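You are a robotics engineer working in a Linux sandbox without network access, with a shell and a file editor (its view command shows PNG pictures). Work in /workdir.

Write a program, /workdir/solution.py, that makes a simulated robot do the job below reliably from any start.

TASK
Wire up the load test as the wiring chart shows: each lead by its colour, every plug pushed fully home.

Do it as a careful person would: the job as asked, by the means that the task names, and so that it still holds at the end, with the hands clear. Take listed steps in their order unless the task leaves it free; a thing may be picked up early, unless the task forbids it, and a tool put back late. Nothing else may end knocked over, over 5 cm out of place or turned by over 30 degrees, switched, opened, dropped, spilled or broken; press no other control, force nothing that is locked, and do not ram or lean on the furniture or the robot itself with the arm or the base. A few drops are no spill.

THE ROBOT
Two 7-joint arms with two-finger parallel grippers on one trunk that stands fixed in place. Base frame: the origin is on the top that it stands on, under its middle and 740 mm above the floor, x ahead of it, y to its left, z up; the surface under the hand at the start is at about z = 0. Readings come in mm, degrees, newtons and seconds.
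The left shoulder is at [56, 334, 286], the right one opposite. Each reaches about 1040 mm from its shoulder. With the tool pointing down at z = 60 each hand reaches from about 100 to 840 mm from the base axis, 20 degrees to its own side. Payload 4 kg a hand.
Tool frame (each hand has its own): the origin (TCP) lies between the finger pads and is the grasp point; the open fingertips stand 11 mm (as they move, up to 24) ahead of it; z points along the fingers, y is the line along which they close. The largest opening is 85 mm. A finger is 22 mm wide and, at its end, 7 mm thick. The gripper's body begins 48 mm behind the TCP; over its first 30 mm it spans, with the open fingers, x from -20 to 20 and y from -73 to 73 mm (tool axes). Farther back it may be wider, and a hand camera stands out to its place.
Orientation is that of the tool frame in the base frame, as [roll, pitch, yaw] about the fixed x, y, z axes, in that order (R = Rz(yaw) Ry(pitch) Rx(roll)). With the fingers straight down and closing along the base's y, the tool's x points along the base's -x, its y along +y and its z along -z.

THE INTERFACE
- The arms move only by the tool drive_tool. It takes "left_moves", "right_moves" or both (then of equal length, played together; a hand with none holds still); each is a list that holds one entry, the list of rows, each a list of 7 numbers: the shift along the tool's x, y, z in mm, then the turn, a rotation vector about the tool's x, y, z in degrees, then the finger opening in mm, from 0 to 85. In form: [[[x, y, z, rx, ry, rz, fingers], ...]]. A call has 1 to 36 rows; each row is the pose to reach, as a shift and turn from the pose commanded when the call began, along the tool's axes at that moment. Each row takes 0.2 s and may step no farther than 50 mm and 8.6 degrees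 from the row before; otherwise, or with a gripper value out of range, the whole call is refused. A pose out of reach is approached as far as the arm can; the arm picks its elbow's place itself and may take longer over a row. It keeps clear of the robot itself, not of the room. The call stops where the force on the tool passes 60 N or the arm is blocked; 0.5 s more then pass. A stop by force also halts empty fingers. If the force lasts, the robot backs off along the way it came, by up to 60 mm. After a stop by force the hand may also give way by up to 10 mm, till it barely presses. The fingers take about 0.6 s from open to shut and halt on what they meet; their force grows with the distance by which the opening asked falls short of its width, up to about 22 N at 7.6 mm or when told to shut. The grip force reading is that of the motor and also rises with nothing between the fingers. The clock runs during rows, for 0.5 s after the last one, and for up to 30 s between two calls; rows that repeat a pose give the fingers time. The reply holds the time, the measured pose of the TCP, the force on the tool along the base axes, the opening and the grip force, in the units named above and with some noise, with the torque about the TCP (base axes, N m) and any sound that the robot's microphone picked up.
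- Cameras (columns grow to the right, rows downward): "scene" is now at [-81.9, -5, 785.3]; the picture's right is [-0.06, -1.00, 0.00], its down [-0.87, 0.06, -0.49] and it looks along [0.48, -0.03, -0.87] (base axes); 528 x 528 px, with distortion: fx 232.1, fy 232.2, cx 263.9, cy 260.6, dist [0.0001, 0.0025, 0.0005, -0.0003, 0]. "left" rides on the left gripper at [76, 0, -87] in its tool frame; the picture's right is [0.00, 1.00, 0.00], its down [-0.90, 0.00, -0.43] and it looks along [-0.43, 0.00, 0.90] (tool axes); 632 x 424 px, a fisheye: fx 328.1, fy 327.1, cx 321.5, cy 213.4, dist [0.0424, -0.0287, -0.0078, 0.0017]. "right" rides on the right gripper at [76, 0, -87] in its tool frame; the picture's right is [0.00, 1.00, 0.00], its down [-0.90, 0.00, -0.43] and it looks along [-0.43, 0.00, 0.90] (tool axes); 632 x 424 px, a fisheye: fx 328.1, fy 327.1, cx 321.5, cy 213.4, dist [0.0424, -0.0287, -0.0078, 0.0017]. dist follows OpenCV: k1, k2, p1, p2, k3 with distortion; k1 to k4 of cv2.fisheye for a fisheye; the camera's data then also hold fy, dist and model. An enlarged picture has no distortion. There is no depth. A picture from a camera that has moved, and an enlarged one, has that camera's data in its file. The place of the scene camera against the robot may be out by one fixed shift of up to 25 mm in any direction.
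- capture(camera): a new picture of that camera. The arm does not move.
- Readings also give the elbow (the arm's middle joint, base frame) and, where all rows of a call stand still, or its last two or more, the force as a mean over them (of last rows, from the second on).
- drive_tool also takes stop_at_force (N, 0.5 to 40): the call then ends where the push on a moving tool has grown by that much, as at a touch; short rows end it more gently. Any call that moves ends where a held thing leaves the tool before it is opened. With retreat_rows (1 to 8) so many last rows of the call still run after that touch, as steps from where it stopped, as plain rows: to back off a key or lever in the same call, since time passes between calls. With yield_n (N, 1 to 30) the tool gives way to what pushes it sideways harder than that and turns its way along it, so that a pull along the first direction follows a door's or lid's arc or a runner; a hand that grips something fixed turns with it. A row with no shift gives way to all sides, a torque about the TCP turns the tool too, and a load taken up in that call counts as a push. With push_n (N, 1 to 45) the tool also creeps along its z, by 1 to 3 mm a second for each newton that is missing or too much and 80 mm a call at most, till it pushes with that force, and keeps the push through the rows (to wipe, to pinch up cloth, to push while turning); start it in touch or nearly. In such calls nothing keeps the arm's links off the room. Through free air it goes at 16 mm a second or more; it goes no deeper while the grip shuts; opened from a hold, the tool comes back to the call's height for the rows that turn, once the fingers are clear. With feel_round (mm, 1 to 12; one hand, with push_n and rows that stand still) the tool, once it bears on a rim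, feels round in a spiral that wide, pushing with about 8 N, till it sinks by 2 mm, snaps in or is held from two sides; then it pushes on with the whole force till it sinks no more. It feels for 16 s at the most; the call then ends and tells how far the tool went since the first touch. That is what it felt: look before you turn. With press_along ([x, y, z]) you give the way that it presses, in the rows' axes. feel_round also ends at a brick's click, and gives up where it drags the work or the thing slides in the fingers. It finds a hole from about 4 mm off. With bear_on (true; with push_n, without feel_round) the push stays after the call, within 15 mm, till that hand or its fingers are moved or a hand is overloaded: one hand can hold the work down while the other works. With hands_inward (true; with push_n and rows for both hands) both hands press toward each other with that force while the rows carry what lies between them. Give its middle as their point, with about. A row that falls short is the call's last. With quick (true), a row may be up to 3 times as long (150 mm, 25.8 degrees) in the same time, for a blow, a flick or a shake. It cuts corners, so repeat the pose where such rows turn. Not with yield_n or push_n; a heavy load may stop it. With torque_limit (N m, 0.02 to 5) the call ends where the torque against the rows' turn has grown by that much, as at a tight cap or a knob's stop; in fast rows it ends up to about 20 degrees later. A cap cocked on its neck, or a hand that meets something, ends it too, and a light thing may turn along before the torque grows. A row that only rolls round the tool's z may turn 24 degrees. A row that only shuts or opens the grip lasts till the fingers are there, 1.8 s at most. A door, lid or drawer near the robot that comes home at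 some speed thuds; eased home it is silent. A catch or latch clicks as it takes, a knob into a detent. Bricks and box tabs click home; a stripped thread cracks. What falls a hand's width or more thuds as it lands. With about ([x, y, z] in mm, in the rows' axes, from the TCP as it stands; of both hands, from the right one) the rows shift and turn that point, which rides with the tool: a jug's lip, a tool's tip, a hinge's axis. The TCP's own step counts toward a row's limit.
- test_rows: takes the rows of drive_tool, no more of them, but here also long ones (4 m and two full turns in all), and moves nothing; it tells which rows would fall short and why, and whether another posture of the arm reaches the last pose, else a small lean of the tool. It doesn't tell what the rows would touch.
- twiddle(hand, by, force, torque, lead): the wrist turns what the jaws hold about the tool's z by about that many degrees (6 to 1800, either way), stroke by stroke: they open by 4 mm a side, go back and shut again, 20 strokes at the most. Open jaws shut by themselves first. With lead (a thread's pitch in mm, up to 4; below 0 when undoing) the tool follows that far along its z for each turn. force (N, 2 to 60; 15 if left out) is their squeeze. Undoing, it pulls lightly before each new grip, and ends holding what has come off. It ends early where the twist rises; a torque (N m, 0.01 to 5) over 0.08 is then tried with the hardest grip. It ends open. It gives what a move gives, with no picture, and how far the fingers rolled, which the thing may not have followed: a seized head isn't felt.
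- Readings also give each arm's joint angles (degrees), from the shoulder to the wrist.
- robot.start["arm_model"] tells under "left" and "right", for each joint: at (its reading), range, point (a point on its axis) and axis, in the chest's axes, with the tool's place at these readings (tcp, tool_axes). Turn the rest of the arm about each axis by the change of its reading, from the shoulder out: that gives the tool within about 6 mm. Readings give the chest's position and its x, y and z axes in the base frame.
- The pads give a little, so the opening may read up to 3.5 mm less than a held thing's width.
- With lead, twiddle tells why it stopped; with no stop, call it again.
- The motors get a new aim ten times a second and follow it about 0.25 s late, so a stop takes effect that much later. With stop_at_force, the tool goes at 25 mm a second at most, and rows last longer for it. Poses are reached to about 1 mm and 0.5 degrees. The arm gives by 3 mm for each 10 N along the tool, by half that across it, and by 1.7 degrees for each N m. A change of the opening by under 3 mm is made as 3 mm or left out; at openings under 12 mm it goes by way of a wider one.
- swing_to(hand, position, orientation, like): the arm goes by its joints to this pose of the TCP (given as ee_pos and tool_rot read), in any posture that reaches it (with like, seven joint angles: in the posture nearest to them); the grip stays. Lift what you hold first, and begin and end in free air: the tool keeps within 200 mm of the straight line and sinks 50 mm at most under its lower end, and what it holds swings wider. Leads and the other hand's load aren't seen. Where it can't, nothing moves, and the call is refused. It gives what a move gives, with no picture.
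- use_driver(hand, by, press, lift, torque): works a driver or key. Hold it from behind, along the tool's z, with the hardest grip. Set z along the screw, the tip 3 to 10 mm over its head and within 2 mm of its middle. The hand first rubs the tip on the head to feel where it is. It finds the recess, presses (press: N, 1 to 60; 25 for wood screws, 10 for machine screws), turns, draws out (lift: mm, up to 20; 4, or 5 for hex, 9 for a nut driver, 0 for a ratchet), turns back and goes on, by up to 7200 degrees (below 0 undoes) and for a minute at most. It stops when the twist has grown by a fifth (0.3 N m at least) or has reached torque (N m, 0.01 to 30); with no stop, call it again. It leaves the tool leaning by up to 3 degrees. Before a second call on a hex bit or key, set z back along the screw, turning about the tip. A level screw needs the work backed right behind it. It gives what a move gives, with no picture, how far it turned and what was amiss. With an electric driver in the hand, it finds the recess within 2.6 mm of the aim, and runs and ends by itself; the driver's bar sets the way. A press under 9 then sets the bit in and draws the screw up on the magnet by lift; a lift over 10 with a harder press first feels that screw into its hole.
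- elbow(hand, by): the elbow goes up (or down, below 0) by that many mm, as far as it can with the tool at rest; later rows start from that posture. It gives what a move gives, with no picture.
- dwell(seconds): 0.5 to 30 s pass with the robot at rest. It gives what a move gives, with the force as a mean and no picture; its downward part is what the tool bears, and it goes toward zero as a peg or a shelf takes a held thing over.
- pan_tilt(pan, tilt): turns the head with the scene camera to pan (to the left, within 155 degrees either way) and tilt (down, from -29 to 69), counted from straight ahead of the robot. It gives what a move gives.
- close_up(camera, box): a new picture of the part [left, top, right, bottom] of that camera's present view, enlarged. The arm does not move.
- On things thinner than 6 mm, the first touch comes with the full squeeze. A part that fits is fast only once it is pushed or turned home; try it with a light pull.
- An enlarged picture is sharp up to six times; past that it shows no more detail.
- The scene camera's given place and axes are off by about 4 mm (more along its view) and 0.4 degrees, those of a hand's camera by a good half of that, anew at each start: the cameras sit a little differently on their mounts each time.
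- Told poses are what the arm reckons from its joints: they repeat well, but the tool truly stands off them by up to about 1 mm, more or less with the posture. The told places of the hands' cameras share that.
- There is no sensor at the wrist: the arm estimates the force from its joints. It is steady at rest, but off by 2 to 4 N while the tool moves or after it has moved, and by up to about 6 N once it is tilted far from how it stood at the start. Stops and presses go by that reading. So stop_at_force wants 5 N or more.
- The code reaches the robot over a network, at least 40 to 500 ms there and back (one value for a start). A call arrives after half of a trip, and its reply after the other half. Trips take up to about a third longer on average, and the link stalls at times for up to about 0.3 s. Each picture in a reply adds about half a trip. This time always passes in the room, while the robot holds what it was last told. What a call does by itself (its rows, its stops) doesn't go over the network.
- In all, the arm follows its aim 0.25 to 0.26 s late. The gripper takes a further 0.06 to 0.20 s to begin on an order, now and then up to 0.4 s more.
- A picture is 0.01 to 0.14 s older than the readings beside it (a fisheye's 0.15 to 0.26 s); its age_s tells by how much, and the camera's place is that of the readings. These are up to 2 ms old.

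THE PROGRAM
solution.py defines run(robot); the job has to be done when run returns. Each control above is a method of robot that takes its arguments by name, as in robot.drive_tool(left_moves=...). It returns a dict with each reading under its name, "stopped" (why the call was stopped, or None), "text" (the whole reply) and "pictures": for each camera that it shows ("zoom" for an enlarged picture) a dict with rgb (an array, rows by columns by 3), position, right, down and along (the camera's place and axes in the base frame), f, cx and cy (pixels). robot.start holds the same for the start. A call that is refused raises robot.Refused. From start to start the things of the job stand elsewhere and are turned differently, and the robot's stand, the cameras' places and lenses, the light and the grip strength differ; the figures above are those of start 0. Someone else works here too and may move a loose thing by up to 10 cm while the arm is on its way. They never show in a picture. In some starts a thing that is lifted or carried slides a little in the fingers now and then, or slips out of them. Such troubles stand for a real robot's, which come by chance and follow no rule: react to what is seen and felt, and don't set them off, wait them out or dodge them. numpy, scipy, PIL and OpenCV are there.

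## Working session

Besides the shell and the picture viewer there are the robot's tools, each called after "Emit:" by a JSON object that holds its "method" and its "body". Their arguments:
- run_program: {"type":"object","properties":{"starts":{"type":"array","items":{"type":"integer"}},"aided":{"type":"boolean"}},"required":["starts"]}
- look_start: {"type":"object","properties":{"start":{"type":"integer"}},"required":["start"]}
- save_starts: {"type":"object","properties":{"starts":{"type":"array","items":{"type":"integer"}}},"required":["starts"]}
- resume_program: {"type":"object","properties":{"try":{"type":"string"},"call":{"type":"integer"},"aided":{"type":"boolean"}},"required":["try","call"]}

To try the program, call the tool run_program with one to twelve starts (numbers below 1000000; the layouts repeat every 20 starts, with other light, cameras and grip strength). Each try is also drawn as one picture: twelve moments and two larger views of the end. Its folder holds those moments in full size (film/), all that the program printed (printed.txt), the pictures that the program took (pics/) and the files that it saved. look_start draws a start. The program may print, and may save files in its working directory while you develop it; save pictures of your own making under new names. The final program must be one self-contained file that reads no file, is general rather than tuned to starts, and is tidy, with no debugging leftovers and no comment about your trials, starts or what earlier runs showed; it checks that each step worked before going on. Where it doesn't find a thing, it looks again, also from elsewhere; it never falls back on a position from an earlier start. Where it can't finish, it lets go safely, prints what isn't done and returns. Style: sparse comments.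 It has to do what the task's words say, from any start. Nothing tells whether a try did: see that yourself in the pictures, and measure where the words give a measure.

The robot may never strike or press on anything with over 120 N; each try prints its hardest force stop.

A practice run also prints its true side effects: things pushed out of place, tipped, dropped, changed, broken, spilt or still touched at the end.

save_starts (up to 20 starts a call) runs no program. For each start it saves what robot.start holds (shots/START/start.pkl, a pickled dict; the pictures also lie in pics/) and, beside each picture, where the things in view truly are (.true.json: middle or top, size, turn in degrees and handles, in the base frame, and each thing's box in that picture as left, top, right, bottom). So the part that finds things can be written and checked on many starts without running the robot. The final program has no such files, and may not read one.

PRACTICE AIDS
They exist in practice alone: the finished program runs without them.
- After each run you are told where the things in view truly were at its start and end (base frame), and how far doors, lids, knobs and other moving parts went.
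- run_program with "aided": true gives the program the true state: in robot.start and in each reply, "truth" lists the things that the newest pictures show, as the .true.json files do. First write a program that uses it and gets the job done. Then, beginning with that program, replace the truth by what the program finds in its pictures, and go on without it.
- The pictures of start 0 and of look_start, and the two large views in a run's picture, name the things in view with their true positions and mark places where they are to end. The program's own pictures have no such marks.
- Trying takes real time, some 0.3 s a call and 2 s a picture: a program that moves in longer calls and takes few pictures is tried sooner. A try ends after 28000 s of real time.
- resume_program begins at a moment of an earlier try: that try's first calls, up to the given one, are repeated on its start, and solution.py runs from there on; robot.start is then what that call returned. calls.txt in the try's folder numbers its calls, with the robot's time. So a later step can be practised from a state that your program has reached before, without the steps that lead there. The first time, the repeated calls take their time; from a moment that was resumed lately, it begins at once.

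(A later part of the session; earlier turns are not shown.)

```bash
cd /workdir; sed -n 1,480p dev/sol.py
```

```text
"""Wires the load test as its chart shows: each lead by its colour, every plug pushed home."""
from collections import Counter, namedtuple
from contextlib import suppress
from functools import partial
from itertools import permutations, product, takewhile

import cv2
import numpy as np
from scipy.ndimage import grey_closing
from scipy.optimize import minimize
from scipy.spatial.transform import Rotation

X, Y, Z = np.eye(3)

# Sizes in mm. A plug's own axes: x toward the pin, origin in the middle of its body.
BODY, SIDE, TIP, RELIEF = 14.0, 6.0, 30.0, 22.5
SOCKET_Z, LEAD = 36.0, 440.0
Unit = namedtuple("Unit", "name sockets width height")
UNITS = (Unit("supply", (0, 1), 135, 116), Unit("board", (2, 3, 4, 5), 190, 90),
         Unit("ammeter", (6, 7), 130, 101), Unit("load", (8, 9), 150, 111))
TINTS = {"red": (1, .34, .31), "yellow": (1, .82, .22), "green": (.45, 1, .59), "blue": (.39, .55, 1)}
COLOURS = (*TINTS, "black")


def unit(v):
    return v / np.linalg.norm(v, axis=-1, keepdims=True)


def wrap(angle):
    return (angle + 180) % 360 - 180


def ramp(v, low, high):
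    return np.clip((v - low) / (high - low), 0, 1)


def flat(heading):
    a = np.radians(heading)
    return np.stack([np.cos(a), np.sin(a), 0 * a], -1)


def attitude(heading, pitch=0, roll=0):
    """Axes of something that points along heading, is rolled about that line and pitched up."""
    angles = np.stack(np.broadcast_arrays(-np.asarray(pitch), roll, heading), -1)
    return Rotation.from_euler("yxz", angles, degrees=True).as_matrix()


def disc(radius):
    return cv2.getStructuringElement(cv2.MORPH_ELLIPSE, (2 * radius + 1,) * 2)


# ---------------------------------------------------------------- pictures

class View:
    def __init__(self, picture, shift=0):
        self.picture = picture
        self.rgb = picture["rgb"].astype(np.float32)
        self.position = np.array(picture["position"], float) + shift
        self.axes = np.array([picture[k] for k in ("right", "down", "along")], float)

    def project(self, points):
        p = self.picture
        local = (np.asarray(points) - self.position) @ self.axes.T
        plane = local[..., :2] / np.maximum(local[..., 2:], 1)
        if p.get("model") == "fisheye":
            radius = np.linalg.norm(plane, axis=-1, keepdims=True) + 1e-9
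            angle = np.arctan(radius)
            plane = plane / radius * angle * np.polyval([*p["dist"][::-1], 1], angle ** 2)
        return plane * p["f"] + (p["cx"], p["cy"])

    def sample(self, grid):
        """The colours at a grid of places, below zero where they are out of view."""
        pixels = self.project(grid).astype(np.float32)
        rgb = cv2.remap(self.rgb, pixels, None, cv2.INTER_LINEAR, borderMode=cv2.BORDER_REPLICATE)
        rgb[((pixels < 0) | (pixels > np.array(self.rgb.shape[1::-1]) - 1)).any(-1)] = -1
        return rgb

    def slide(self, point, axis, level):
        """Where the line of sight through point meets the plane axis = level."""
        ray = point - self.position
        return self.position + ray * (level - self.position @ axis) / (ray @ axis)


def grid(origin, rows, row_steps, columns, column_steps):
    return origin + np.multiply.outer(row_steps, rows)[:, None] + np.multiply.outer(column_steps, columns)


def read(image, places):
    """Values of an image at (row, column) places."""
    cells = np.clip(np.rint(places).astype(int), 0, np.array(image.shape) - 1)
    return image[cells[..., 0], cells[..., 1]]


def peaks(score, floor, apart):
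    top = cv2.dilate(score, np.ones((2 * apart + 1,) * 2, np.uint8))
    found = []
    for cell in sorted(np.argwhere((score >= top) & (score > floor)), key=lambda c: -score[tuple(c)]):
        if all(np.abs(cell - other).max() > apart for other in found):
            found.append(cell)
    return found


def chroma(rgb):
    log = np.log(np.maximum(rgb, 0) + .03)
    return log - log.mean(-1, keepdims=True)


def white_of(rgb):
    """The colour of the plain grey that fills most of the picture."""
    seen = np.vstack([rgb[rgb[..., 0] >= 0], np.full(3, 128, np.float32)])
    plain = seen[(np.ptp(seen, axis=1) < .35 * seen.max(1)) & (seen.max(1) > np.percentile(seen.max(1), 40))]
    return np.median(plain if len(plain) else seen, axis=0)


def depth_of(rgb, colour):
    tint = chroma(np.array(TINTS[colour]))
    return chroma(rgb) @ tint / (tint @ tint)


def likeness(rgb, colour, around=1.0, floor=.2):
    """0 to 1 for each pixel. rgb is divided by white; black is judged against the brightness around."""
    c = chroma(rgb)
    if colour == "black":
        dark = ramp(rgb.max(-1) / around, .62, .36) * ramp(np.linalg.norm(c, axis=-1), .4, .25)
        return np.float32(dark * (rgb[..., 0] >= 0))
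    hue = unit(c + 1e-6) @ unit(chroma(np.array(TINTS[colour])))
    return np.float32(ramp(depth_of(rgb, colour), floor, .6 + floor * .7) * ramp(hue, .86, .93))


def foreign(rgb, colour, among=COLOURS):
    """The share of these pixels that belongs to a lead of another colour."""
    return np.max([likeness(rgb, other, .5) for other in among if other != colour], 0).mean()


def filled(image, width):
    return cv2.morphologyEx(image, cv2.MORPH_CLOSE, np.ones((int(width) | 1,) * 2, np.uint8))


def surroundings(rgb, width):
    return np.maximum(filled(cv2.blur(np.float32(rgb.max(-1)), (3, 3)), width), .05)


def solid(rgb, colour, around, pixels_per_mm):
    """The likeness to a plug. A black one's top shines grey between its dark edges."""
    if colour != "black":
        return likeness(rgb, colour)
    edges, darkish = (likeness(rgb, colour, share * around) for share in (.82, 1.4))
    return np.minimum(filled(edges, 13 * pixels_per_mm), darkish)


# ---------------------------------------------------------------- chart and sockets

def read_chart(view, middle):
    """The colour of the line under each of the ten terminals, from left to right."""
    votes = Counter()
    for slope in (0, -.03, .03, -.06, .06):
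        places = grid(middle + 150 * X, Z, np.arange(60, 300., 1.5), -Y + slope * Z, np.arange(-330, 330., .7))
        rgb = view.sample(places)
        rgb /= white_of(rgb)
        around = surroundings(rgb, 25)
        maps = np.array([likeness(rgb, colour, around) for colour in COLOURS])
        kinds = np.where(maps.max(0) > .4, maps.argmax(0), -1)
        for row in kinds:
            edges = np.flatnonzero(np.diff(np.r_[0, row >= 0, 0]))
            lines = [np.bincount(row[a:b]).argmax() for a, b in zip(edges[::2], edges[1::2]) if 3 <= b - a <= 14]
            for first in range(len(lines) - 9):
                ten = lines[first:first + 10]
                if all(ten.count(k) == 2 for k in range(len(COLOURS))):
                    votes[tuple(COLOURS[k] for k in ten)] += 1
    (best, count), (_, other) = (votes.most_common(2) + [(None, 0)] * 2)[:2]
    return best if count >= 6 and count > 3 * other else None


def ring_match(image, step, bands):
    """Weighted means over the circular bands (inner, outer, weight) about each pixel."""
    reach = int(max(band[1] for band in bands) / step) + 1
    radius = np.hypot(*np.mgrid[-reach:reach + 1, -reach:reach + 1]) * step
    kernel = 0
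    for inner, outer, weight in bands:
        band = ramp(radius, inner - step / 2, inner + step / 2) * ramp(radius, outer + step / 2, outer - step / 2)
        kernel = kernel + weight * band / band.sum()
    return cv2.filter2D(np.float32(image), -1, np.float32(kernel), borderType=cv2.BORDER_REPLICATE)


def ring_scores(view, places, step):
    """How well a red and a black socket ring fit at each place of an upright grid."""
    rgb = view.sample(places)
    unseen = ring_match(rgb[..., 0] < 0, step, [(-1, 10, 1)]) > .02
    c = chroma(rgb / 100)
    red = ramp(c[..., 0] - c[..., 1:].max(-1), .15, .6)
    pale = np.log(np.maximum(rgb.max(-1), 0) + 5) + np.linalg.norm(c, axis=-1)
    scores = (ring_match(red, step, [(4.2, 8, 1), (9.3, 12, -1), (-1, 2.5, -.3)]),
              ring_match(pale, step, [(4.2, 8, -1.3), (9.3, 11.5, 1), (2.3, 3.5, .3)]))
    return [np.where(unseen, 0, score) for score in scores]


def find_pairs(views, faces):
    """Socket pairs (red, then black on its right) on upright faces near the given x, best first."""
    step, found = .5, []
    for view, face in product(views, faces):
        foot = face * X + SOCKET_Z * Z
        span = np.arange(-600, 600, step)
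        span = span[view.sample(grid(foot, Z, [0], Y, span))[0, :, 0] >= 0]
        if len(span) < 200:
            continue
        places = grid(foot, Z, np.arange(-50, 50, step), Y, span)
        red, black = ring_scores(view, places, step)
        for row, column in peaks(red, .3, 20):
            if abs(places[row, column, 2] - SOCKET_Z) > 32:
                continue
            top, left = row - 10, max(column - 112, 0)
            window = black[top:row + 11, left:max(column - 70, 1)]
            cell = np.add(np.unravel_index(window.argmax(), window.shape), (top, left))
            pair = np.array([view.slide(places[tuple(c)], Z, SOCKET_Z) for c in ((row, column), cell)])
            if window.max() > .05 and 38 < np.linalg.norm(pair[0] - pair[1]) < 54:
                found.append((red[row, column] + min(window.max(), .5), pair))
    pairs = []
    for score, pair in sorted(found, key=lambda f: -f[0]):
        if score > .7 and all(np.linalg.norm(pair[:, None] - other, axis=-1).min() > 25 for other in pairs):
            pairs.append(pair)
    return pairs


# ---------------------------------------------------------------- plugs

Plug = namedtuple("Plug", "colour at heading score")


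class Table:
    """The table from above, a pixel to the millimetre, as one likeness map for each colour."""

    def __init__(self, views, low, high):
        self.low = np.array(low, float)
        self.places = grid(np.r_[low, SIDE], X, np.arange(high[0] - low[0]), Y, np.arange(high[1] - low[1]))
        rgb = np.full(self.places.shape, -1, np.float32)
        for view in views:
            rgb = np.where(rgb < 0, view.sample(self.places), rgb)
        self.views, self.white = views, white_of(rgb)
        self.rgb = rgb / self.white
        self.around, self.open = surroundings(self.rgb, 31), np.ones(rgb.shape[:2], bool)
        self.maps = {colour: likeness(self.rgb, colour, self.around) for colour in COLOURS}

    def blank(self, mask):
        self.open &= ~mask
        for image in self.maps.values():
            image[mask] = 0

    def under(self, image, points):
        return read(image, points[..., :2] - self.low)

    def bulky(self):
        """Where there is something thicker than a cord."""
        return np.any([cv2.morphologyEx(np.uint8(m > .4), cv2.MORPH_OPEN, disc(4)) for m in self.maps.values()], 0)

    def on_cord(self, plug):
        """Whether a long thin line leaves the plug's back. For a clear plug a short one of its own colour will do."""
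        slim = cv2.dilate(np.uint8(self.bulky()), disc(1)) == 0
        behind = plug.at + np.array(list(product(range(-36, -23, 3), (-3, 0, 3), (0,)))) @ attitude(plug.heading).T

        def length(colours):
            thin = slim & np.any([self.maps[colour] > .3 for colour in colours], 0)
            _, labels, stats, _ = cv2.connectedComponentsWithStats(cv2.dilate(np.uint8(thin), disc(2)))
            return max([np.hypot(*stats[label, 2:4]) for label in self.under(labels, behind) if label], default=0)

        return length(COLOURS) > 130 or plug.score > .87 and length([plug.colour]) > 22

    def plugs(self, colour):
        """Places that look like a plug with a cord, best first."""
        image = cv2.GaussianBlur(solid(self.rgb, colour, self.around, 1) * self.open, (0, 0), .7)
        headings, ahead, aside = np.array(list(product(range(0, 360, 6), range(-12, 13, 2), (-2, 0, 2)))).T
        along, across = flat(headings)[:, :2], flat(headings + 90)[:, :2]
        found = []
        for cell in peaks(cv2.GaussianBlur(image, (0, 0), 4), .5, 8):
            middles = cell + ahead[:, None] * along + aside[:, None] * across

            def mean(xs, ys):
                x, y = np.array(list(product(xs, ys))).T[:, :, None, None]
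                return read(image, middles + x * along + y * across).mean(0)

            body = range(-12, 13, 3)
            tail = np.max([mean((-30, -33, -36), (y,)) for y in range(-6, 7, 2)], axis=0)
            score = (mean(body, (-4, -2, 2, 4)) + .3 * mean((-17, -20, -23), (0,)) + .3 * tail
                     - np.maximum(mean(body, (-9,)), mean(body, (9,))) - .5 * mean((-23, -27, -31), (-7, 7))
                     - .5 * mean((19, 23), (-4, 4)) - .5 * mean((22, 28, 34), (0,))) / 1.6
            best = score.argmax()
            found.append(Plug(colour, np.r_[middles[best] + self.low, SIDE], float(headings[best]), score[best]))
        plugs = []
        for plug in sorted(found, key=lambda p: -p.score):
            if plug.score > .45 and all(np.linalg.norm(plug.at - other.at) > 13 for other in plugs):
                plugs.append(plug)
        return plugs


def plug_parts():
    corners = np.array(list(product((-1, 1), repeat=3)))
    body = np.vstack([corners * (np.array([BODY, SIDE, SIDE]) - 1 + axis) for axis in (X, Y, Z, np.full(3, .58))])
    rim = flat(np.arange(0, 360, 20.))[:, [2, 0, 1]]
    return body, np.vstack([rim * 4.8 - BODY * X, rim * 3 - RELIEF * X])


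PLUG_PARTS = plug_parts()


def silhouette(view, parts):
    mask = np.zeros(view.rgb.shape[:2], np.uint8)
    for part in parts:
        cv2.fillConvexPoly(mask, cv2.convexHull(np.int32(16 * view.project(part))), 255, cv2.LINE_8, 4)
    return mask


def outline(view, at, axes):
    return silhouette(view, [at + part @ axes.T for part in PLUG_PARTS])


def fit_outline(view, evidence, place, steps, start=0, spread=np.inf):
    """The changes, fed to place(), at which the plug's outline covers most evidence; and how well it does."""
    area = np.count_nonzero(outline(view, *place(np.zeros(len(steps)))))

    def cover(change):
        mask = outline(view, *place(change))
        return cv2.mean(evidence, mask)[0] * cv2.countNonZero(mask) / max(area, 1)

    change = np.zeros(len(steps)) + start
    for size in (1, -.5):
        simplex = np.vstack([change, change + size * np.diag(steps)])
        change = minimize(lambda c: .002 * np.sum((c / spread) ** 2) - cover(c), change, method="Nelder-Mead",
                          options=dict(initial_simplex=simplex, xatol=.03, fatol=1e-4)).x
    return change, cover(change)


# ---------------------------------------------------------------- arms
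# A pose is (x, y, z, heading, tilt, roll). At zero angles the fingers point down, the camera is on the near side.

DOWN = np.diag([-1., 1, -1])
FINGERTIP = 24.0
SHOULDER, UPPER_ARM, FOREARM, HAND = np.array([60., 330, 285]), 420.8, 314.4, 309.6
ELBOW_OUT = 460  # a wall may stand beside the bench
# Both arms' columns, the parked arm's upper arm and the head's mast, as seen by the left arm.
TRUNK = (((60, 330, 0), (60, 330, 285), 50), ((60, -330, 0), (60, -330, 285), 50),
         ((60, -330, 285), (-26, -357, 696), 50), ((0, 0, 0), (-80, 0, 785), 40))


def pose_at(point, heading, tilt, roll=0):
    return np.r_[point, heading, tilt, roll]


def moved(pose, shift):
    return pose + np.r_[shift, 0, 0, 0]


def raised(pose, by):
    """The pose drawn back along the fingers."""
    return moved(pose, by * attitude(*pose[3:])[:, 2])


def above(pose, height):
    return np.r_[pose[:2], max(pose[2], height), pose[3:]]


def between(poses, shift, turn):
    """Poses in even steps along a chain of poses, without the first."""
    legs = []
    for a, b in zip(poses, poses[1:]):
        count = int(max(np.linalg.norm(b[:3] - a[:3]) / shift, np.linalg.norm(b[3:] - a[3:]) / turn)) + 1
        legs.append(np.linspace(a, b, count + 1)[1:])
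    return np.vstack(legs)


def posture(side, poses, swing):
    """Joint angles and elbow places (mirrored to the left arm), with the elbow swung out by so many degrees."""
    def angle(a, b, axis):
        return np.degrees(np.arctan2((np.cross(a, b) * axis).sum(-1), (a * b).sum(-1)))

    poses = np.atleast_2d(poses) * (1, side, 1, side, 1, side)
    axes = attitude(*poses[:, 3:].T)
    fingers, jaws = -axes[:, :, 2], axes[:, :, 1]
    span = poses[:, :3] - HAND * fingers - SHOULDER
    length, line = np.linalg.norm(span, axis=1, keepdims=True), unit(span)
    up = unit(Z - line * line[:, 2:])
    ahead = (UPPER_ARM ** 2 - FOREARM ** 2 + length ** 2) / (2 * length)
    out = np.cos(np.radians(swing)) * up + np.sin(np.radians(swing)) * np.cross(up, line)
    elbow = ahead * line + np.sqrt(np.maximum(UPPER_ARM ** 2 - ahead ** 2, 1)) * out
    upper, fore = unit(elbow), unit(span - elbow)
    second, fourth, sixth = unit(np.cross(Z, upper)), unit(np.cross(upper, fore)), unit(np.cross(fore, fingers))
    joints = np.stack([-np.degrees(np.arctan2(upper[:, 1], upper[:, 0])), angle(Z, upper, second),
                       angle(second, fourth, upper), angle(upper, fore, fourth), angle(fourth, sixth, fore),
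                       angle(fore, fingers, sixth), wrap(angle(sixth, jaws, fingers) + 180)], -1)
    return joints, elbow + SHOULDER


def distance_to(points, a, b):
    a, b = np.array(a, float), np.array(b, float)
    along = np.clip((points - a) @ (b - a) / ((b - a) @ (b - a)), 0, 1)
    return np.linalg.norm(points - a - along[..., None] * (b - a), axis=-1)


def ease(side, poses):
    """What there is to spare, in degrees or mm, before a joint's limit or the robot's own body."""
    poses, spare = np.atleast_2d(poses), []
    for swing in (0, 15):
        joints, elbow = posture(side, poses, swing)
        spare += [142 - joints[:, 3], joints[:, 3] - 32, 114 - joints[:, 5], joints[:, 5] - 12,
                  166 - abs(joints[:, 6]), ELBOW_OUT - elbow[:, 1]]
    for offset, radius in (((-76, 0, 87), 42), ((0, 0, 80), 70), ((0, 0, 200), 65), ((0, 0, HAND), 72)):
        points = (poses[:, :3] + attitude(*poses[:, 3:].T) @ offset) * (1, side, 1)
        spare += [distance_to(points, a, b) - radius - girth for a, b, girth in TRUNK]
    return np.min(spare)


def finger_offset(view, pose, gap):
    """How far a hand's camera sits from its told place, from the edges of the open fingers against a pale ground."""
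    axes, scan, normals, offsets = attitude(*pose[3:]), np.arange(-9, 9, .1), [], []
    for side in (-1, 1):
        for edge, along, inward, half in (((11, side * gap / 2, 10), Z, side * Y, 1),
                                          ((-11, side * (gap / 2 + 3.5), -7.3), Y, Z, 8)):
            edge, along, inward = pose[:3] + axes @ edge, axes @ along, axes @ inward
            light = view.sample(grid(edge, along, np.linspace(-half, half, 17), inward, scan)).mean(-1)
            light = grey_closing(np.percentile(light, 15, axis=0), 35, mode="nearest")
            pale, dark = light[:10].mean(), light.min()
            if pale < 1.5 * dark + 5:
                return np.full(3, np.nan)
            seen = edge + inward * scan[np.argmax(light < .7 * pale + .3 * dark)]
            normals.append(unit(np.cross(seen - view.position, along)))
            offsets.append(normals[-1] @ (edge - view.position))
    return np.linalg.lstsq(np.array(normals), offsets, rcond=None)[0] @ axes


class Arm:
    def __init__(self, cell, name):
        self.cell, self.name = cell, name
        self.side = 1 if name == "left" else -1
        self.heading, self.opening, self.parked = 0., 30., False
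        self.picture = cell.state["pictures"][name]
        here, view = self.pose(), View(self.picture)
        self.lens_at = (view.position - here[:3]) @ attitude(*here[3:])
        self.lens_axes = view.axes @ attitude(*here[3:])
        self.lens_offset = np.zeros(3)

    def reading(self, name):
        return np.array(self.cell.state[f"{self.name}_{name}"], float)

    def pose(self):
        axes = Rotation.from_euler("xyz", self.reading("tool_rot"), degrees=True).as_matrix() @ DOWN
        pitch, roll, heading = Rotation.from_matrix(axes).as_euler("yxz", degrees=True)
        return pose_at(self.reading("ee_pos"), self.heading + wrap(heading - self.heading), -pitch, roll)

    def holding(self):
        return 9.5 < self.reading("finger_gap") < 17.5

    def on_edge(self):
        """Whether the fingers have a plug by two of its edges."""
        return 16.1 < self.reading("finger_gap") < 17.3

    def drive(self, rows, **options):
        self.parked = False
        rows = [[float(v) for v in row] for row in rows]
        return self.cell.call("drive_tool", **{f"{self.name}_moves": [rows]}, **options)

    def glide(self, *targets, step=35, **options):
        """Straight lines through the targets. True if the hand got there."""
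        path = between([self.pose(), *targets], step, 6.5)
        path = np.vstack([path, path[-1:]])
        for part in np.array_split(path, len(path) // 30 + 1):
            here = self.pose()
            axes = attitude(*here[3:]) @ DOWN
            turns = Rotation.from_matrix(axes.T @ attitude(*part[:, 3:].T) @ DOWN).as_rotvec(degrees=True)
            rows = np.c_[(part[:, :3] - here[:3]) @ axes, turns, np.full(len(part), self.opening)]
            reply = self.drive(rows, **options)
            nearest = min(part[::-1], key=lambda pose: np.linalg.norm(pose[:3] - self.reading("ee_pos")))
            self.heading = nearest[3]
            if reply["stopped"] or np.linalg.norm(part[-1, :3] - self.reading("ee_pos")) > 10:
                return False
        return True

    def press(self, shift, force):
        """Moves by shift or till that force is met. The arm is springy, so what strain is left is taken back."""
        aim = moved(self.pose(), shift)
        self.glide(aim, step=max(2, np.linalg.norm(shift) / 26), stop_at_force=force)
        if not self.cell.state["stopped"] and np.linalg.norm((aim - self.pose())[:3]) > 2:
            self.glide(2 * self.pose() - aim, step=10)
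```

```bash
cd /workdir; sed -n 480,960p dev/sol.py
```

```text
            self.glide(2 * self.pose() - aim, step=10)

    def bear(self, way, force, turns=((0, 0, 0),) * 5, about=None, **options):
        """Keeps pushing along way while the hand makes these turns about a point."""
        here = self.pose()
        axes = attitude(*here[3:]) @ DOWN
        if about is not None:
            options["about"] = ((about - here[:3]) @ axes).tolist()
        rows = [(0, 0, 0, *(turn @ axes), self.opening) for turn in turns]
        self.drive(rows, push_n=force, press_along=(way @ axes).tolist(), **options)

    def fingers(self, *openings):
        self.opening = openings[-1]
        self.drive([[0] * 6 + [opening] for opening in openings for _ in range(2)])

    def swing(self, pose):
        joints = posture(self.side, pose, 5)[0][0]
        if abs(joints[0]) > 100:
            joints[:3] = wrap(joints[0] + 180), -joints[1], wrap(joints[2] + 180)
        angles = Rotation.from_matrix(attitude(*pose[3:]) @ DOWN).as_euler("xyz", degrees=True)
        try:
            self.cell.call("swing_to", hand=self.name, position=pose[:3].tolist(), orientation=angles.tolist(),
                           like=joints.tolist())
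        except self.cell.robot.Refused as why:
            note("swing refused", why)  #dbg
            return False
        self.heading, self.parked = pose[3], False
        return np.linalg.norm(self.pose()[:3] - pose[:3]) < 10

    def reach(self, pose):
        """Swings to a pose in free air, if need be by way of the middle of the bench."""
        return self.swing(pose) or self.swing(np.r_[300, pose[1] / 3, 330, pose[3:]]) and self.glide(pose)

    def let_go(self):
        self.fingers(24)
        self.park()

    def park(self):
        if self.parked:
            return
        here = self.pose()
        if here[2] < 190:
            lifted = raised(here, 50)
            across = self.side * here[1] < -150  # straight up from there, the elbow would meet the other arm
            self.glide(lifted, np.r_[270, -140 * self.side, 230, here[3:]] if across else above(lifted, 200))
        rest = pose_at((420, 395 * self.side, 492), 25 * self.side, 30)
        self.parked = self.swing(rest)
        if not self.parked:
            self.glide(np.r_[290, 0, 330, self.pose()[3:]])
            self.parked = self.swing(rest) or self.glide(rest)

    def look(self, points):
        here = self.pose()
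        axes = attitude(*here[3:])
        right, down, along = self.lens_axes @ axes.T
        lens = dict(self.picture, position=here[:3] + axes @ self.lens_at, right=right, down=down, along=along)
        return self.cell.close_up(self.name, View(lens, axes @ self.lens_offset), points, axes @ self.lens_offset)

    def calibrate(self):
        """Measures how the camera sits on its mount, by the hand's own fingers."""
        self.fingers(85, 85)
        for turn in ((0, 0, 0), (20, -25, 0), (-30, -15, 0)):
            if any(turn):
                self.glide(self.pose() + np.r_[0, 0, 0, turn])
            here = self.pose()
            axes, gap = attitude(*here[3:]), self.reading("finger_gap")
            view = self.look(here[:3] + box(np.zeros(3), 14, 52, 16) @ axes.T)
            offset = finger_offset(view, here, gap)
            view.position += axes @ np.nan_to_num(offset)
            rest = finger_offset(view, here, gap)
            note("lens", self.name, offset, rest)  #dbg
            if np.linalg.norm(offset) < 10 and np.linalg.norm(rest) < .4:
                self.lens_offset = offset + rest
                break
        self.fingers(30)


def box(middle, *half):
    return middle + np.array(list(product((-1, 1), repeat=3))) * half


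# ---------------------------------------------------------------- choosing a grip

class Grip(namedtuple("Grip", "skew tilt back clear")):
    """How the hand stands to a plug: turned, tilted, set back, and how high its tips stay."""

    @property
    def opening(self):
        return 23 + .35 * abs(self.skew)

    @property
    def cost(self):
        return 1.5 * (self.skew / 35) ** 2 + (self.tilt - 11) / 25 + .8 * (self.clear > 3) + .5 * (self.back > 5)

    def pose(self, plug):
        heading = plug.heading + self.skew
        axes = attitude(heading, self.tilt)
        tip = plug.at - self.back * flat(heading) + axes[:, 2] * (self.clear + 11 * axes[2, 0] - SIDE) / axes[2, 2]
        return pose_at(tip + FINGERTIP * axes[:, 2], heading, self.tilt)

    def points(self):
        """Points on the hand's outside, and on the area that its tips sweep, in the axes of a plug at the origin."""
        half, levels = self.opening / 2, np.arange(0, 131, 10.)
        steps = (0, 12, 50, 72, 100, 130)
        deep = np.interp(levels, steps, (11, 11, 16, 20, 20, 40))
        wide = np.interp(levels, steps, (half + 7, half + 15, half + 38, 60 + half / 4, 64 + half / 4, 45))
        shell = [(i * d, j * w, z) for z, d, w in zip(levels, deep, wide) for i in (-1, 0, 1) for j in (-1, 1)]
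        shell += product((-98, -76, -54), (-24, 0, 24), (95,))
        across = np.linspace(7.5, half + 8, 6)
        tips = list(product(np.linspace(-11, 11, 9), np.r_[across, -across], (0,)))
        way = np.vstack([np.array(shell) + lift * Z for lift in (0, 30, 70)])
        pose = self.pose(Plug(None, SIDE * Z, 0, 0))
        return [pose[:3] + (points - FINGERTIP * Z) @ attitude(*pose[3:]).T for points in (way, np.array(tips))]


GRIPS = [Grip(*g) for g in product(range(-40, 41, 10), (11, 17, 24), (2.5, 6), (.5, 4.2))]
SHELLS, TIPS = (np.array(points) for points in zip(*(grip.points() for grip in GRIPS)))
PINCH = Grip(0, 0, 0, 0)  # for a cord


class Ground:
    """How high things stand on the table: those not to be touched, and the leads."""

    def __init__(self, table, cell, plugs):
        self.table, self.fixed = table, {cell.chart[socket] for socket in cell.done}
        x, y = table.places[..., 0], table.places[..., 1]
        hard = np.where((np.hypot(x, y) < 55) | (x < 75) & (abs(y) < 30), 125., 0)
        hard[(np.hypot(x, y) < 28) | (np.hypot(x - SHOULDER[0], abs(y) - SHOULDER[1]) < 50)] = 300
        for each in UNITS:
            hard = np.where(cell.footprint(each, table.places), np.maximum(hard, each.height), hard)
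        soft = np.zeros(x.shape, np.float32)
        for colour, image in table.maps.items():
            points = table.places[image > .5]
            height = np.full(len(points), 3.8)
            for socket in cell.plugged(colour):
                away = np.linalg.norm(points - cell.sockets[socket], axis=1)
                height = np.maximum(height, 42 * ramp(away, 150, 50))
            points += (cell.eye.position - points) * ((height - SIDE) / cell.eye.position[2])[:, None]
            cells = np.clip(np.rint(points[:, :2] - table.low).astype(int), 0, np.array(x.shape) - 1)
            np.maximum.at(soft, tuple(cells.T), height)
        for plug in plugs:
            soft[distance_to(table.places, *(plug.at + np.outer((BODY, TIP), flat(plug.heading)))) < 2.5] = 8
        for socket in cell.done:
            hard[np.linalg.norm(table.places - cell.sockets[socket] * (1, 1, 0) + 18 * X, axis=-1) < 19] += 44
        self.soft, self.bulky = soft, table.bulky()
        self.hard = [cv2.dilate(np.float32(hard), disc(margin)) for margin in (3, 9)]
        self.room = cv2.distanceTransform(np.uint8((soft == 0) & (hard == 0)), cv2.DIST_L2, 3)

    def hindrance(self, plug, shells, tips):
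        """For each way of setting the hand about this plug, how much else it would meet."""
        under = self.table.under
        local = (self.table.places - plug.at) @ attitude(plug.heading)
        own = (abs(local[..., 0] - 2) < 32) & (abs(local[..., 1]) < 8.5)
        soft = np.where(own, 0, np.maximum(self.soft, 13 * self.bulky))
        shells, tips = (plug.at * (1, 1, 0) + points @ attitude(plug.heading).T for points in (shells, tips))
        hit, near = ((under(hard, shells) > shells[..., 2]).any(-1) for hard in self.hard)
        pressed = np.clip(under(soft, tips) - tips[..., 2], 0, 6).sum(-1)
        brushed = (under(soft, shells) > shells[..., 2] + 2).sum(-1)
        covered = self.crossed(plug, COLOURS, -BODY, BODY)
        return np.where(hit, np.inf, near + 6 * covered + np.minimum(pressed / 6, 8) + .3 * brushed)

    def grips(self, plug):
        """The grips that keep clear of the units, as (cost, grip)."""
        return [(grip.cost + cost, grip) for grip, cost in zip(GRIPS, self.hindrance(plug, SHELLS, TIPS)) if cost < 99]

    def crossed(self, plug, colours, back, front):
        """Whether another cord runs across this part of the plug's axis."""
        strip = grid(plug.at, flat(plug.heading), np.arange(back, front), flat(plug.heading + 90), np.arange(-3, 4))
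        others = [self.table.maps[colour] for colour in colours if colour != plug.colour]
        return sum((self.table.under(image, strip) > .5).sum() for image in others) > 11

    def fenced(self, a, b, colour):
        """Whether the cord of another lead that is plugged in runs between two places."""
        line = np.linspace(a, b, 200)
        return any(self.table.under(self.table.maps[other], line).max() > .5 for other in self.fixed - {colour})

    def way_out(self, side, plug, grip, runs):
        """The last of these runs by which the held plug can be slid over the table."""
        shell = np.vstack([grip.points()[0], box((15, 0, 8), 15, 6, 0)])
        shell = plug.at * (1, 1, 0) + shell @ attitude(plug.heading).T

        def free(run):
            shift = run * flat(plug.heading) + SKIM * Z
            return ((self.table.under(self.hard[0], shell + shift) <= shell[:, 2] + SKIM).all()
                    and ease(side, moved(grip.pose(plug), shift)) >= 0)

        return [0, *takewhile(free, runs)][-1]

    def cord(self, colour):
        """Places where this lead's cord lies flat and straight, and its heading at each."""
        image = self.table.maps[colour]
        _, labels, stats, _ = cv2.connectedComponentsWithStats(cv2.dilate(np.uint8(image > .4), disc(5)))
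        long = np.hypot(stats[:, 2], stats[:, 3])[labels] > 130
        near_bulk = cv2.dilate(np.uint8(self.bulky), disc(12)) > 0
        points = self.table.places[(image > .6) & long & (self.soft < 5) & ~near_bulk][::7]
        headings = np.arange(0, 180, 10.)
        lines = points[:, None, None] + np.multiply.outer(np.arange(-16, 17, 2), flat(headings))
        along = self.table.under(image, lines).mean(1)
        straight = along.max(1) > .7
        return points[straight], headings[along.argmax(1)][straight]


# ---------------------------------------------------------------- the job

# A held plug's middle in the hand's axes, the tilt that makes it level, and its turn about the pin.
Hold = namedtuple("Hold", "at tilt spin", defaults=[0])
Plan = namedtuple("Plan", "cost arm plug grip socket roll slides landing")
Step = namedtuple("Step", "cost do")
STAND_OFF, HANG, SLIDE, SKIM = 55, 520, 90, 5
RIM = 12.5  # a plug that stops this far short of home stands on the socket's rim
PATIENCE = 30


def hold_of(pose, plug):
    return Hold((plug.at - pose[:3]) @ attitude(*pose[3:]), pose[4])


def carrying(hold, middle, heading, roll=0):
    """The hand's pose that puts the held plug's middle there, level."""
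    return pose_at(middle - attitude(heading, hold.tilt, roll) @ hold.at, heading, hold.tilt, roll)


def held(pose, hold):
    return pose[:3] + attitude(*pose[3:]) @ hold.at


def leaning(hold, tilt):
    """The hold with another tilt and the pin's tip in the same place."""
    return Hold(hold.at + TIP * (attitude(0, -hold.tilt) - attitude(0, -tilt))[:, 0], tilt, hold.spin)


def lying_hold(view, pose, hold, colour):
    """Where a gripped plug lies, by its front edge; None if there is none, or another cord is caught with it."""
    axes, level = attitude(*pose[3:]), attitude(0, -hold.tilt)
    along, across, up = (axes @ level).T
    front = held(pose, hold) + (BODY - .4) * along + (SIDE - .4) * up
    ahead, white = np.arange(-20, 20, .25), white_of(view.rgb[:len(view.rgb) // 3])
    rgb = np.maximum(view.sample(grid(front, along, ahead, across, np.r_[-4.5:-2.4:.5, 2.5:4.6:.5])), 0) / white
    table = max(rgb.mean((1, 2)).max(), 1)
    own, log = likeness(rgb, colour, 1.3 * table, .1).mean(1), np.log(rgb + .04)

    def edge(k):
        contrast = np.linalg.norm(log[k + 1:k + 6].mean(0) - log[k - 5:k].mean(0), axis=-1).mean()
        return min(contrast, 1) * own[k - 24:k].mean() * (1 - .7 * own[k:k + 8].mean()) + .05 * contrast

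    best = max(range(24, len(ahead) - 8), key=edge)
    top = grid(front + ahead[best] * along, along, np.arange(-28, -2, .5), across, np.arange(-6, 6, .5))
    sides = np.r_[-18:-7:.5, 7.5:18.1:.5]
    fingers = grid(pose[:3] - 11 * axes[:, 0], axes[:, 2], np.arange(-12, 30, .5), across, sides)
    on_top, on_fingers = (foreign(view.sample(places) / white, colour, TINTS) for places in (top, fingers))
    caught = max(on_top, 2 * on_fingers)
    note("lying", ahead[best], caught, edge(best))  #dbg
    return hold._replace(at=hold.at + ahead[best] * level[:, 0]) if edge(best) > .25 and caught < .08 else None


def carried_hold(view, pose, hold, colour):
    """Where a carried plug sits and how it is pitched, by its outline against the table; or None."""
    axes, level = attitude(*pose[3:]), attitude(0, -hold.tilt)
    rgb = view.rgb / white_of(view.rgb[:len(view.rgb) // 3])
    aside = 18.1 if hold.spin else 15.7
    pads = silhouette(view, [pose[:3] + box((0, y, 0), 11, 10, FINGERTIP) @ axes.T for y in (-aside, aside)]) > 0
    like = likeness(rgb, "black") * ~pads
    if colour == "black":
        evidence = np.float32(np.where(pads, 0, 3 * like - 2))
    else:
        like = np.maximum(like, likeness(rgb, colour))
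        evidence = np.float32(np.where(pads, 1.5 * like - .5, 3 * like - 2))

    def changed(change):
        return Hold(hold.at + level @ (change[0], 0, change[1]), hold.tilt + change[2], hold.spin)

    def place(change):
        return held(pose, changed(change)), axes @ attitude(0, -changed(change).tilt) @ attitude(0, 0, hold.spin)

    starts = [np.array([.63 * k, .78 * k, pitch]) for k in range(-8, 9) for pitch in range(-24, 25, 6)]
    start = max(starts, key=lambda change: evidence[outline(view, *place(change)) > 0].sum())
    change, cover = fit_outline(view, evidence, place, (1.5, 1.5, 3), start, (.8, .8, 6))
    note("hold", change, cover)  #dbg
    return changed(change) if cover > .3 else None


class Cell:
    def __init__(self, robot):
        self.robot, self.state = robot, robot.start
        self.arms = [Arm(self, "left"), Arm(self, "right")]
        self.shift = np.zeros(3)
        self.eye = self.sockets = self.surveyed = self.row = self.tops = self.chart = self.ground = None
        self.done = set()
        self.setbacks, self.tries = [], Counter()
        self.snapped = False

    def call(self, name, **arguments):
        self.state = {**self.state, **getattr(self.robot, name)(**arguments)}
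        self.snapped |= "snap" in self.state["text"]
        return self.state

    def close_up(self, camera, view, points, shift):
        pixels = view.project(points)
        size = np.array(view.rgb.shape[1::-1])
        half = min(np.ptp(pixels, axis=0).max(), size.min() - 2) / 2
        middle = np.clip((pixels.min(0) + pixels.max(0)) / 2, half, size - half)
        reply = self.call("close_up", camera=camera, box=[int(v) for v in np.r_[middle - half, middle + half]])
        return View(reply["pictures"]["zoom"], shift)

    def overview(self):
        for arm in self.arms:
            arm.park()
        return [self.close_up("scene", self.eye, box((215, y, 20), 215, 240, 20), self.shift) for y in (210, -230)]

    def plugged(self, colour):
        return [socket for socket in self.done if self.chart[socket] == colour]

    def wanting(self, colour):
        return [socket for socket, each in enumerate(self.chart) if each == colour and socket not in self.done]

    def partner(self, socket):
        return next(other for other, each in enumerate(self.chart) if each == self.chart[socket] and other != socket)

    def unfinished(self):
        return [colour for colour in COLOURS if self.wanting(colour)]

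    def facing(self, socket):
        """The heading on which a plug goes into this socket."""
        across = self.sockets[socket & ~1] - self.sockets[socket | 1]
        return -np.degrees(np.arctan2(across[0], across[1]))

    def footprint(self, each, points, margin=0):
        local = (points - self.sockets[list(each.sockets)].mean(0)) @ attitude(self.facing(each.sockets[0]))
        return (local[..., 0] > -margin) & (abs(local[..., 1]) < each.width / 2 + margin)

    # ---- getting to know the bench

    def find_sockets(self):
        for tilt, back in ((62, 45), (54, 70), (68, 25)):
            self.call("pan_tilt", pan=0, tilt=tilt)
            self.eye = View(self.call("capture", camera="scene")["pictures"]["scene"], self.shift)
            pairs = find_pairs(self.overview(), np.arange(240, 460, 25.))[:5]
            note("pairs", np.array(pairs)[:, :, :2].reshape(-1, 4))  #dbg
            if len(pairs) == 5:
                self.sockets = np.vstack(sorted(pairs, key=lambda pair: -pair[0, 1]))
                if self.survey(back):
                    return True
        return False

    def survey(self, back):
        """Measures the sockets with the hands' cameras, and from that where the scene camera really is."""
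        seen = {}
        for arm, group in zip(self.arms, (self.sockets[:6], self.sockets[4:])):
            middle = group.mean(0)
            arm.reach(pose_at((middle[0] - back, middle[1], 230), 0, 10))
            view = arm.look(box(middle, 10, np.ptp(group[:, 1]) / 2 + 45, 20))
            arm.park()
            for pair in find_pairs([view], middle[0] + np.arange(-72, 61, 12.)):
                gaps = np.linalg.norm(self.sockets[::2] - pair[0], axis=1)
                if gaps.min() < 50:
                    seen.setdefault(gaps.argmin(), pair)
        if len(seen) < 5:
            return False
        rays = unit(self.sockets - self.eye.position)
        across = np.eye(3) - rays[:, :, None] * rays[:, None]
        self.sockets = np.vstack([seen[k] for k in range(5)])
        eye = np.linalg.lstsq(np.vstack(across), (across @ self.sockets[..., None]).ravel(), rcond=None)[0]
        note("residual", np.linalg.norm(across @ (self.sockets - eye)[..., None], axis=1).max())  #dbg
        if np.linalg.norm(across @ (self.sockets - eye)[..., None], axis=1).max() > 8:
            return False
        self.shift = self.shift + eye - self.eye.position
        self.eye.position = eye
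        self.surveyed, self.row = self.sockets.copy(), np.percentile(self.sockets[:, 0], 80)
        note("sockets", self.shift, len(seen), self.sockets[:, :2].ravel())  #dbg
        return True

    def find_chart(self):
        middle = self.sockets.mean(0) * (1, 1, 0)
        for half in (250, 330, 200):
            view = self.close_up("scene", self.eye, box(middle + (170, 0, 190), 50, half, 110), self.shift)
            self.chart = read_chart(view, middle)
            if self.chart:
                return True
        return False

    def top_views(self):
        """For each unit a point on its top, and a function that gives the view from above about that point."""
        def top(origin, width, turn=0., margin=0):
            rows, columns = (np.arange(-half - margin, half + margin) for half in (48, width // 2 - 3))
            return cv2.blur(view.sample(grid(origin, flat(turn), rows, flat(turn + 90), columns)), (3, 3))

        view = self.close_up("scene", self.eye, box(self.surveyed.mean(0) + (45, 0, 60), 60, 380, 0), self.shift)
        origins = [self.surveyed[list(each.sockets)].mean(0) + (45, 0, each.height - SOCKET_Z) for each in UNITS]
        return [(origin, partial(top, origin, each.width)) for origin, each in zip(origins, UNITS)]

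    def follow_units(self):
        """Finds each unit again by the look of its top, and moves its sockets along."""
        views, margin = self.top_views(), 100
        self.tops = self.tops or [top() for _, top in views]
        for each, known, (origin, top) in zip(UNITS, self.tops, views):
            matches = []
            for turn in sorted(np.arange(-25., 26), key=abs):
                scores = cv2.matchTemplate(top(turn, margin), known, cv2.TM_CCOEFF_NORMED)
                _, score, _, (column, row) = cv2.minMaxLoc(scores)
                matches.append((score, turn, row - margin, column - margin))
                if score > .99 or abs(turn) > 2 + abs(max(matches)[1]) and max(matches)[0] > .9:
                    break
            score, turn, *shift = max(matches)
            if turn or any(shift) or score < .9: note("unit", each.name, score, turn, shift)  #dbg
            if score > .6:
                local = self.surveyed[list(each.sockets)] - origin + (*shift, 0)
                self.sockets[list(each.sockets)] = origin + local @ attitude(turn).T

    def stands_in(self, views, white, socket):
        """Whether a plug of the right colour is seen in this socket."""
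        along, across, _ = attitude(self.facing(socket)).T
        parts = (grid(self.sockets[socket] + SIDE * Z, along, np.arange(-25, -7), across, np.arange(-4, 5)),
                 grid(self.sockets[socket] + 2 * Z, along, np.arange(-36, -28), across, np.arange(-2, 3)))
        like = min(likeness(np.max([view.sample(part) for view in views], 0) / white, self.chart[socket]).mean()
                   for part in parts)
        if (like > .4) != (socket in self.done) or .25 < like < .6: note("check", socket, like)  #dbg
        return like > .4

    def inspect(self, socket):
        """The same, seen from close by and from the side."""
        middle = self.sockets[socket]
        arm = self.arms[int(middle[1] < 0)]
        if not arm.reach(pose_at(middle + (25, -100 * arm.side, 175), 0, 0)):
            return socket in self.done
        view = arm.look(box(middle - 35 * X, 45, 45, 0))
        arm.park()
        note("inspect", socket)  #dbg
        return self.stands_in([view], white_of(view.rgb[:len(view.rgb) // 2]), socket)

    def table_in(self, views, low, high):
        table = Table(views, low, high)
        table.blank(np.any([self.footprint(each, table.places, 3) for each in UNITS], 0))
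        return table

    def loose_plugs(self, table):
        plugs = []
        for colour in self.unfinished():
            ends = [table.views[0].slide(self.sockets[socket] - BODY * X, Z, SIDE) for socket in self.plugged(colour)]
            loose = [plug for plug in table.plugs(colour)[:6] if plug.at[0] < self.row
                     and all(np.linalg.norm(plug.at - end) > 22 for end in ends) and table.on_cord(plug)]
            plugs += loose[:2 - len(ends)]
        note("plugs", [(p.colour[:3], p.at[:2], p.heading, p.score) for p in plugs])  #dbg
        snapshot(table, plugs)  #dbg
        return plugs

    def search(self, known):
        """Plugs that the hands' cameras see from above and the head's camera doesn't."""
        note("search")  #dbg
        plugs = list(known)
        for arm in self.arms:
            for middle in ((215, 100 * arm.side), (215, 330 * arm.side)):
                if arm.swing(pose_at((250, middle[1], 290), 0, 0)):
                    view = arm.look(box(np.r_[middle, 0], 165, 165, 0))
                    for plug in self.loose_plugs(self.table_in([view], np.subtract(middle, 175), np.add(middle, 175))):
                        if all(np.linalg.norm(plug.at - other.at) > 20 for other in plugs):
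                            plugs.append(plug)
            arm.park()
        return plugs

    # ---- planning

    def entry(self, hold, socket, roll, out, lift=0):
        """The pose that has the held plug lined up, its middle so far out from the socket."""
        heading = self.facing(socket)
        return carrying(hold, self.sockets[socket] - out * flat(heading) + lift * Z, heading, roll)

    def showing(self, hold, socket, roll):
        """The pose before the socket in which the hand's camera has only the table behind the held plug."""
        return self.entry(hold._replace(tilt=5), socket, roll, STAND_OFF + 10, -4)

    def roll_for(self, arm, hold, socket):
        """How far the hand has to lean sideways to serve this socket; None if it can't."""
        for roll in (0, 10, -10, 20, -20, 28, -28):
            poses = [self.entry(hold, socket, roll, out) for out in (BODY - 10, STAND_OFF)]
            if ease(arm.side, poses + [self.showing(hold, socket, roll)]) > 3:
                return roll
        return None

    def route(self, plan, grasp, hold):
        """The way up from a grasp, and on to the socket. The plug is first slid out from under any cord across
        it. With a landing place, the whole lead is lifted clear of the others and its free end set down there."""
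```

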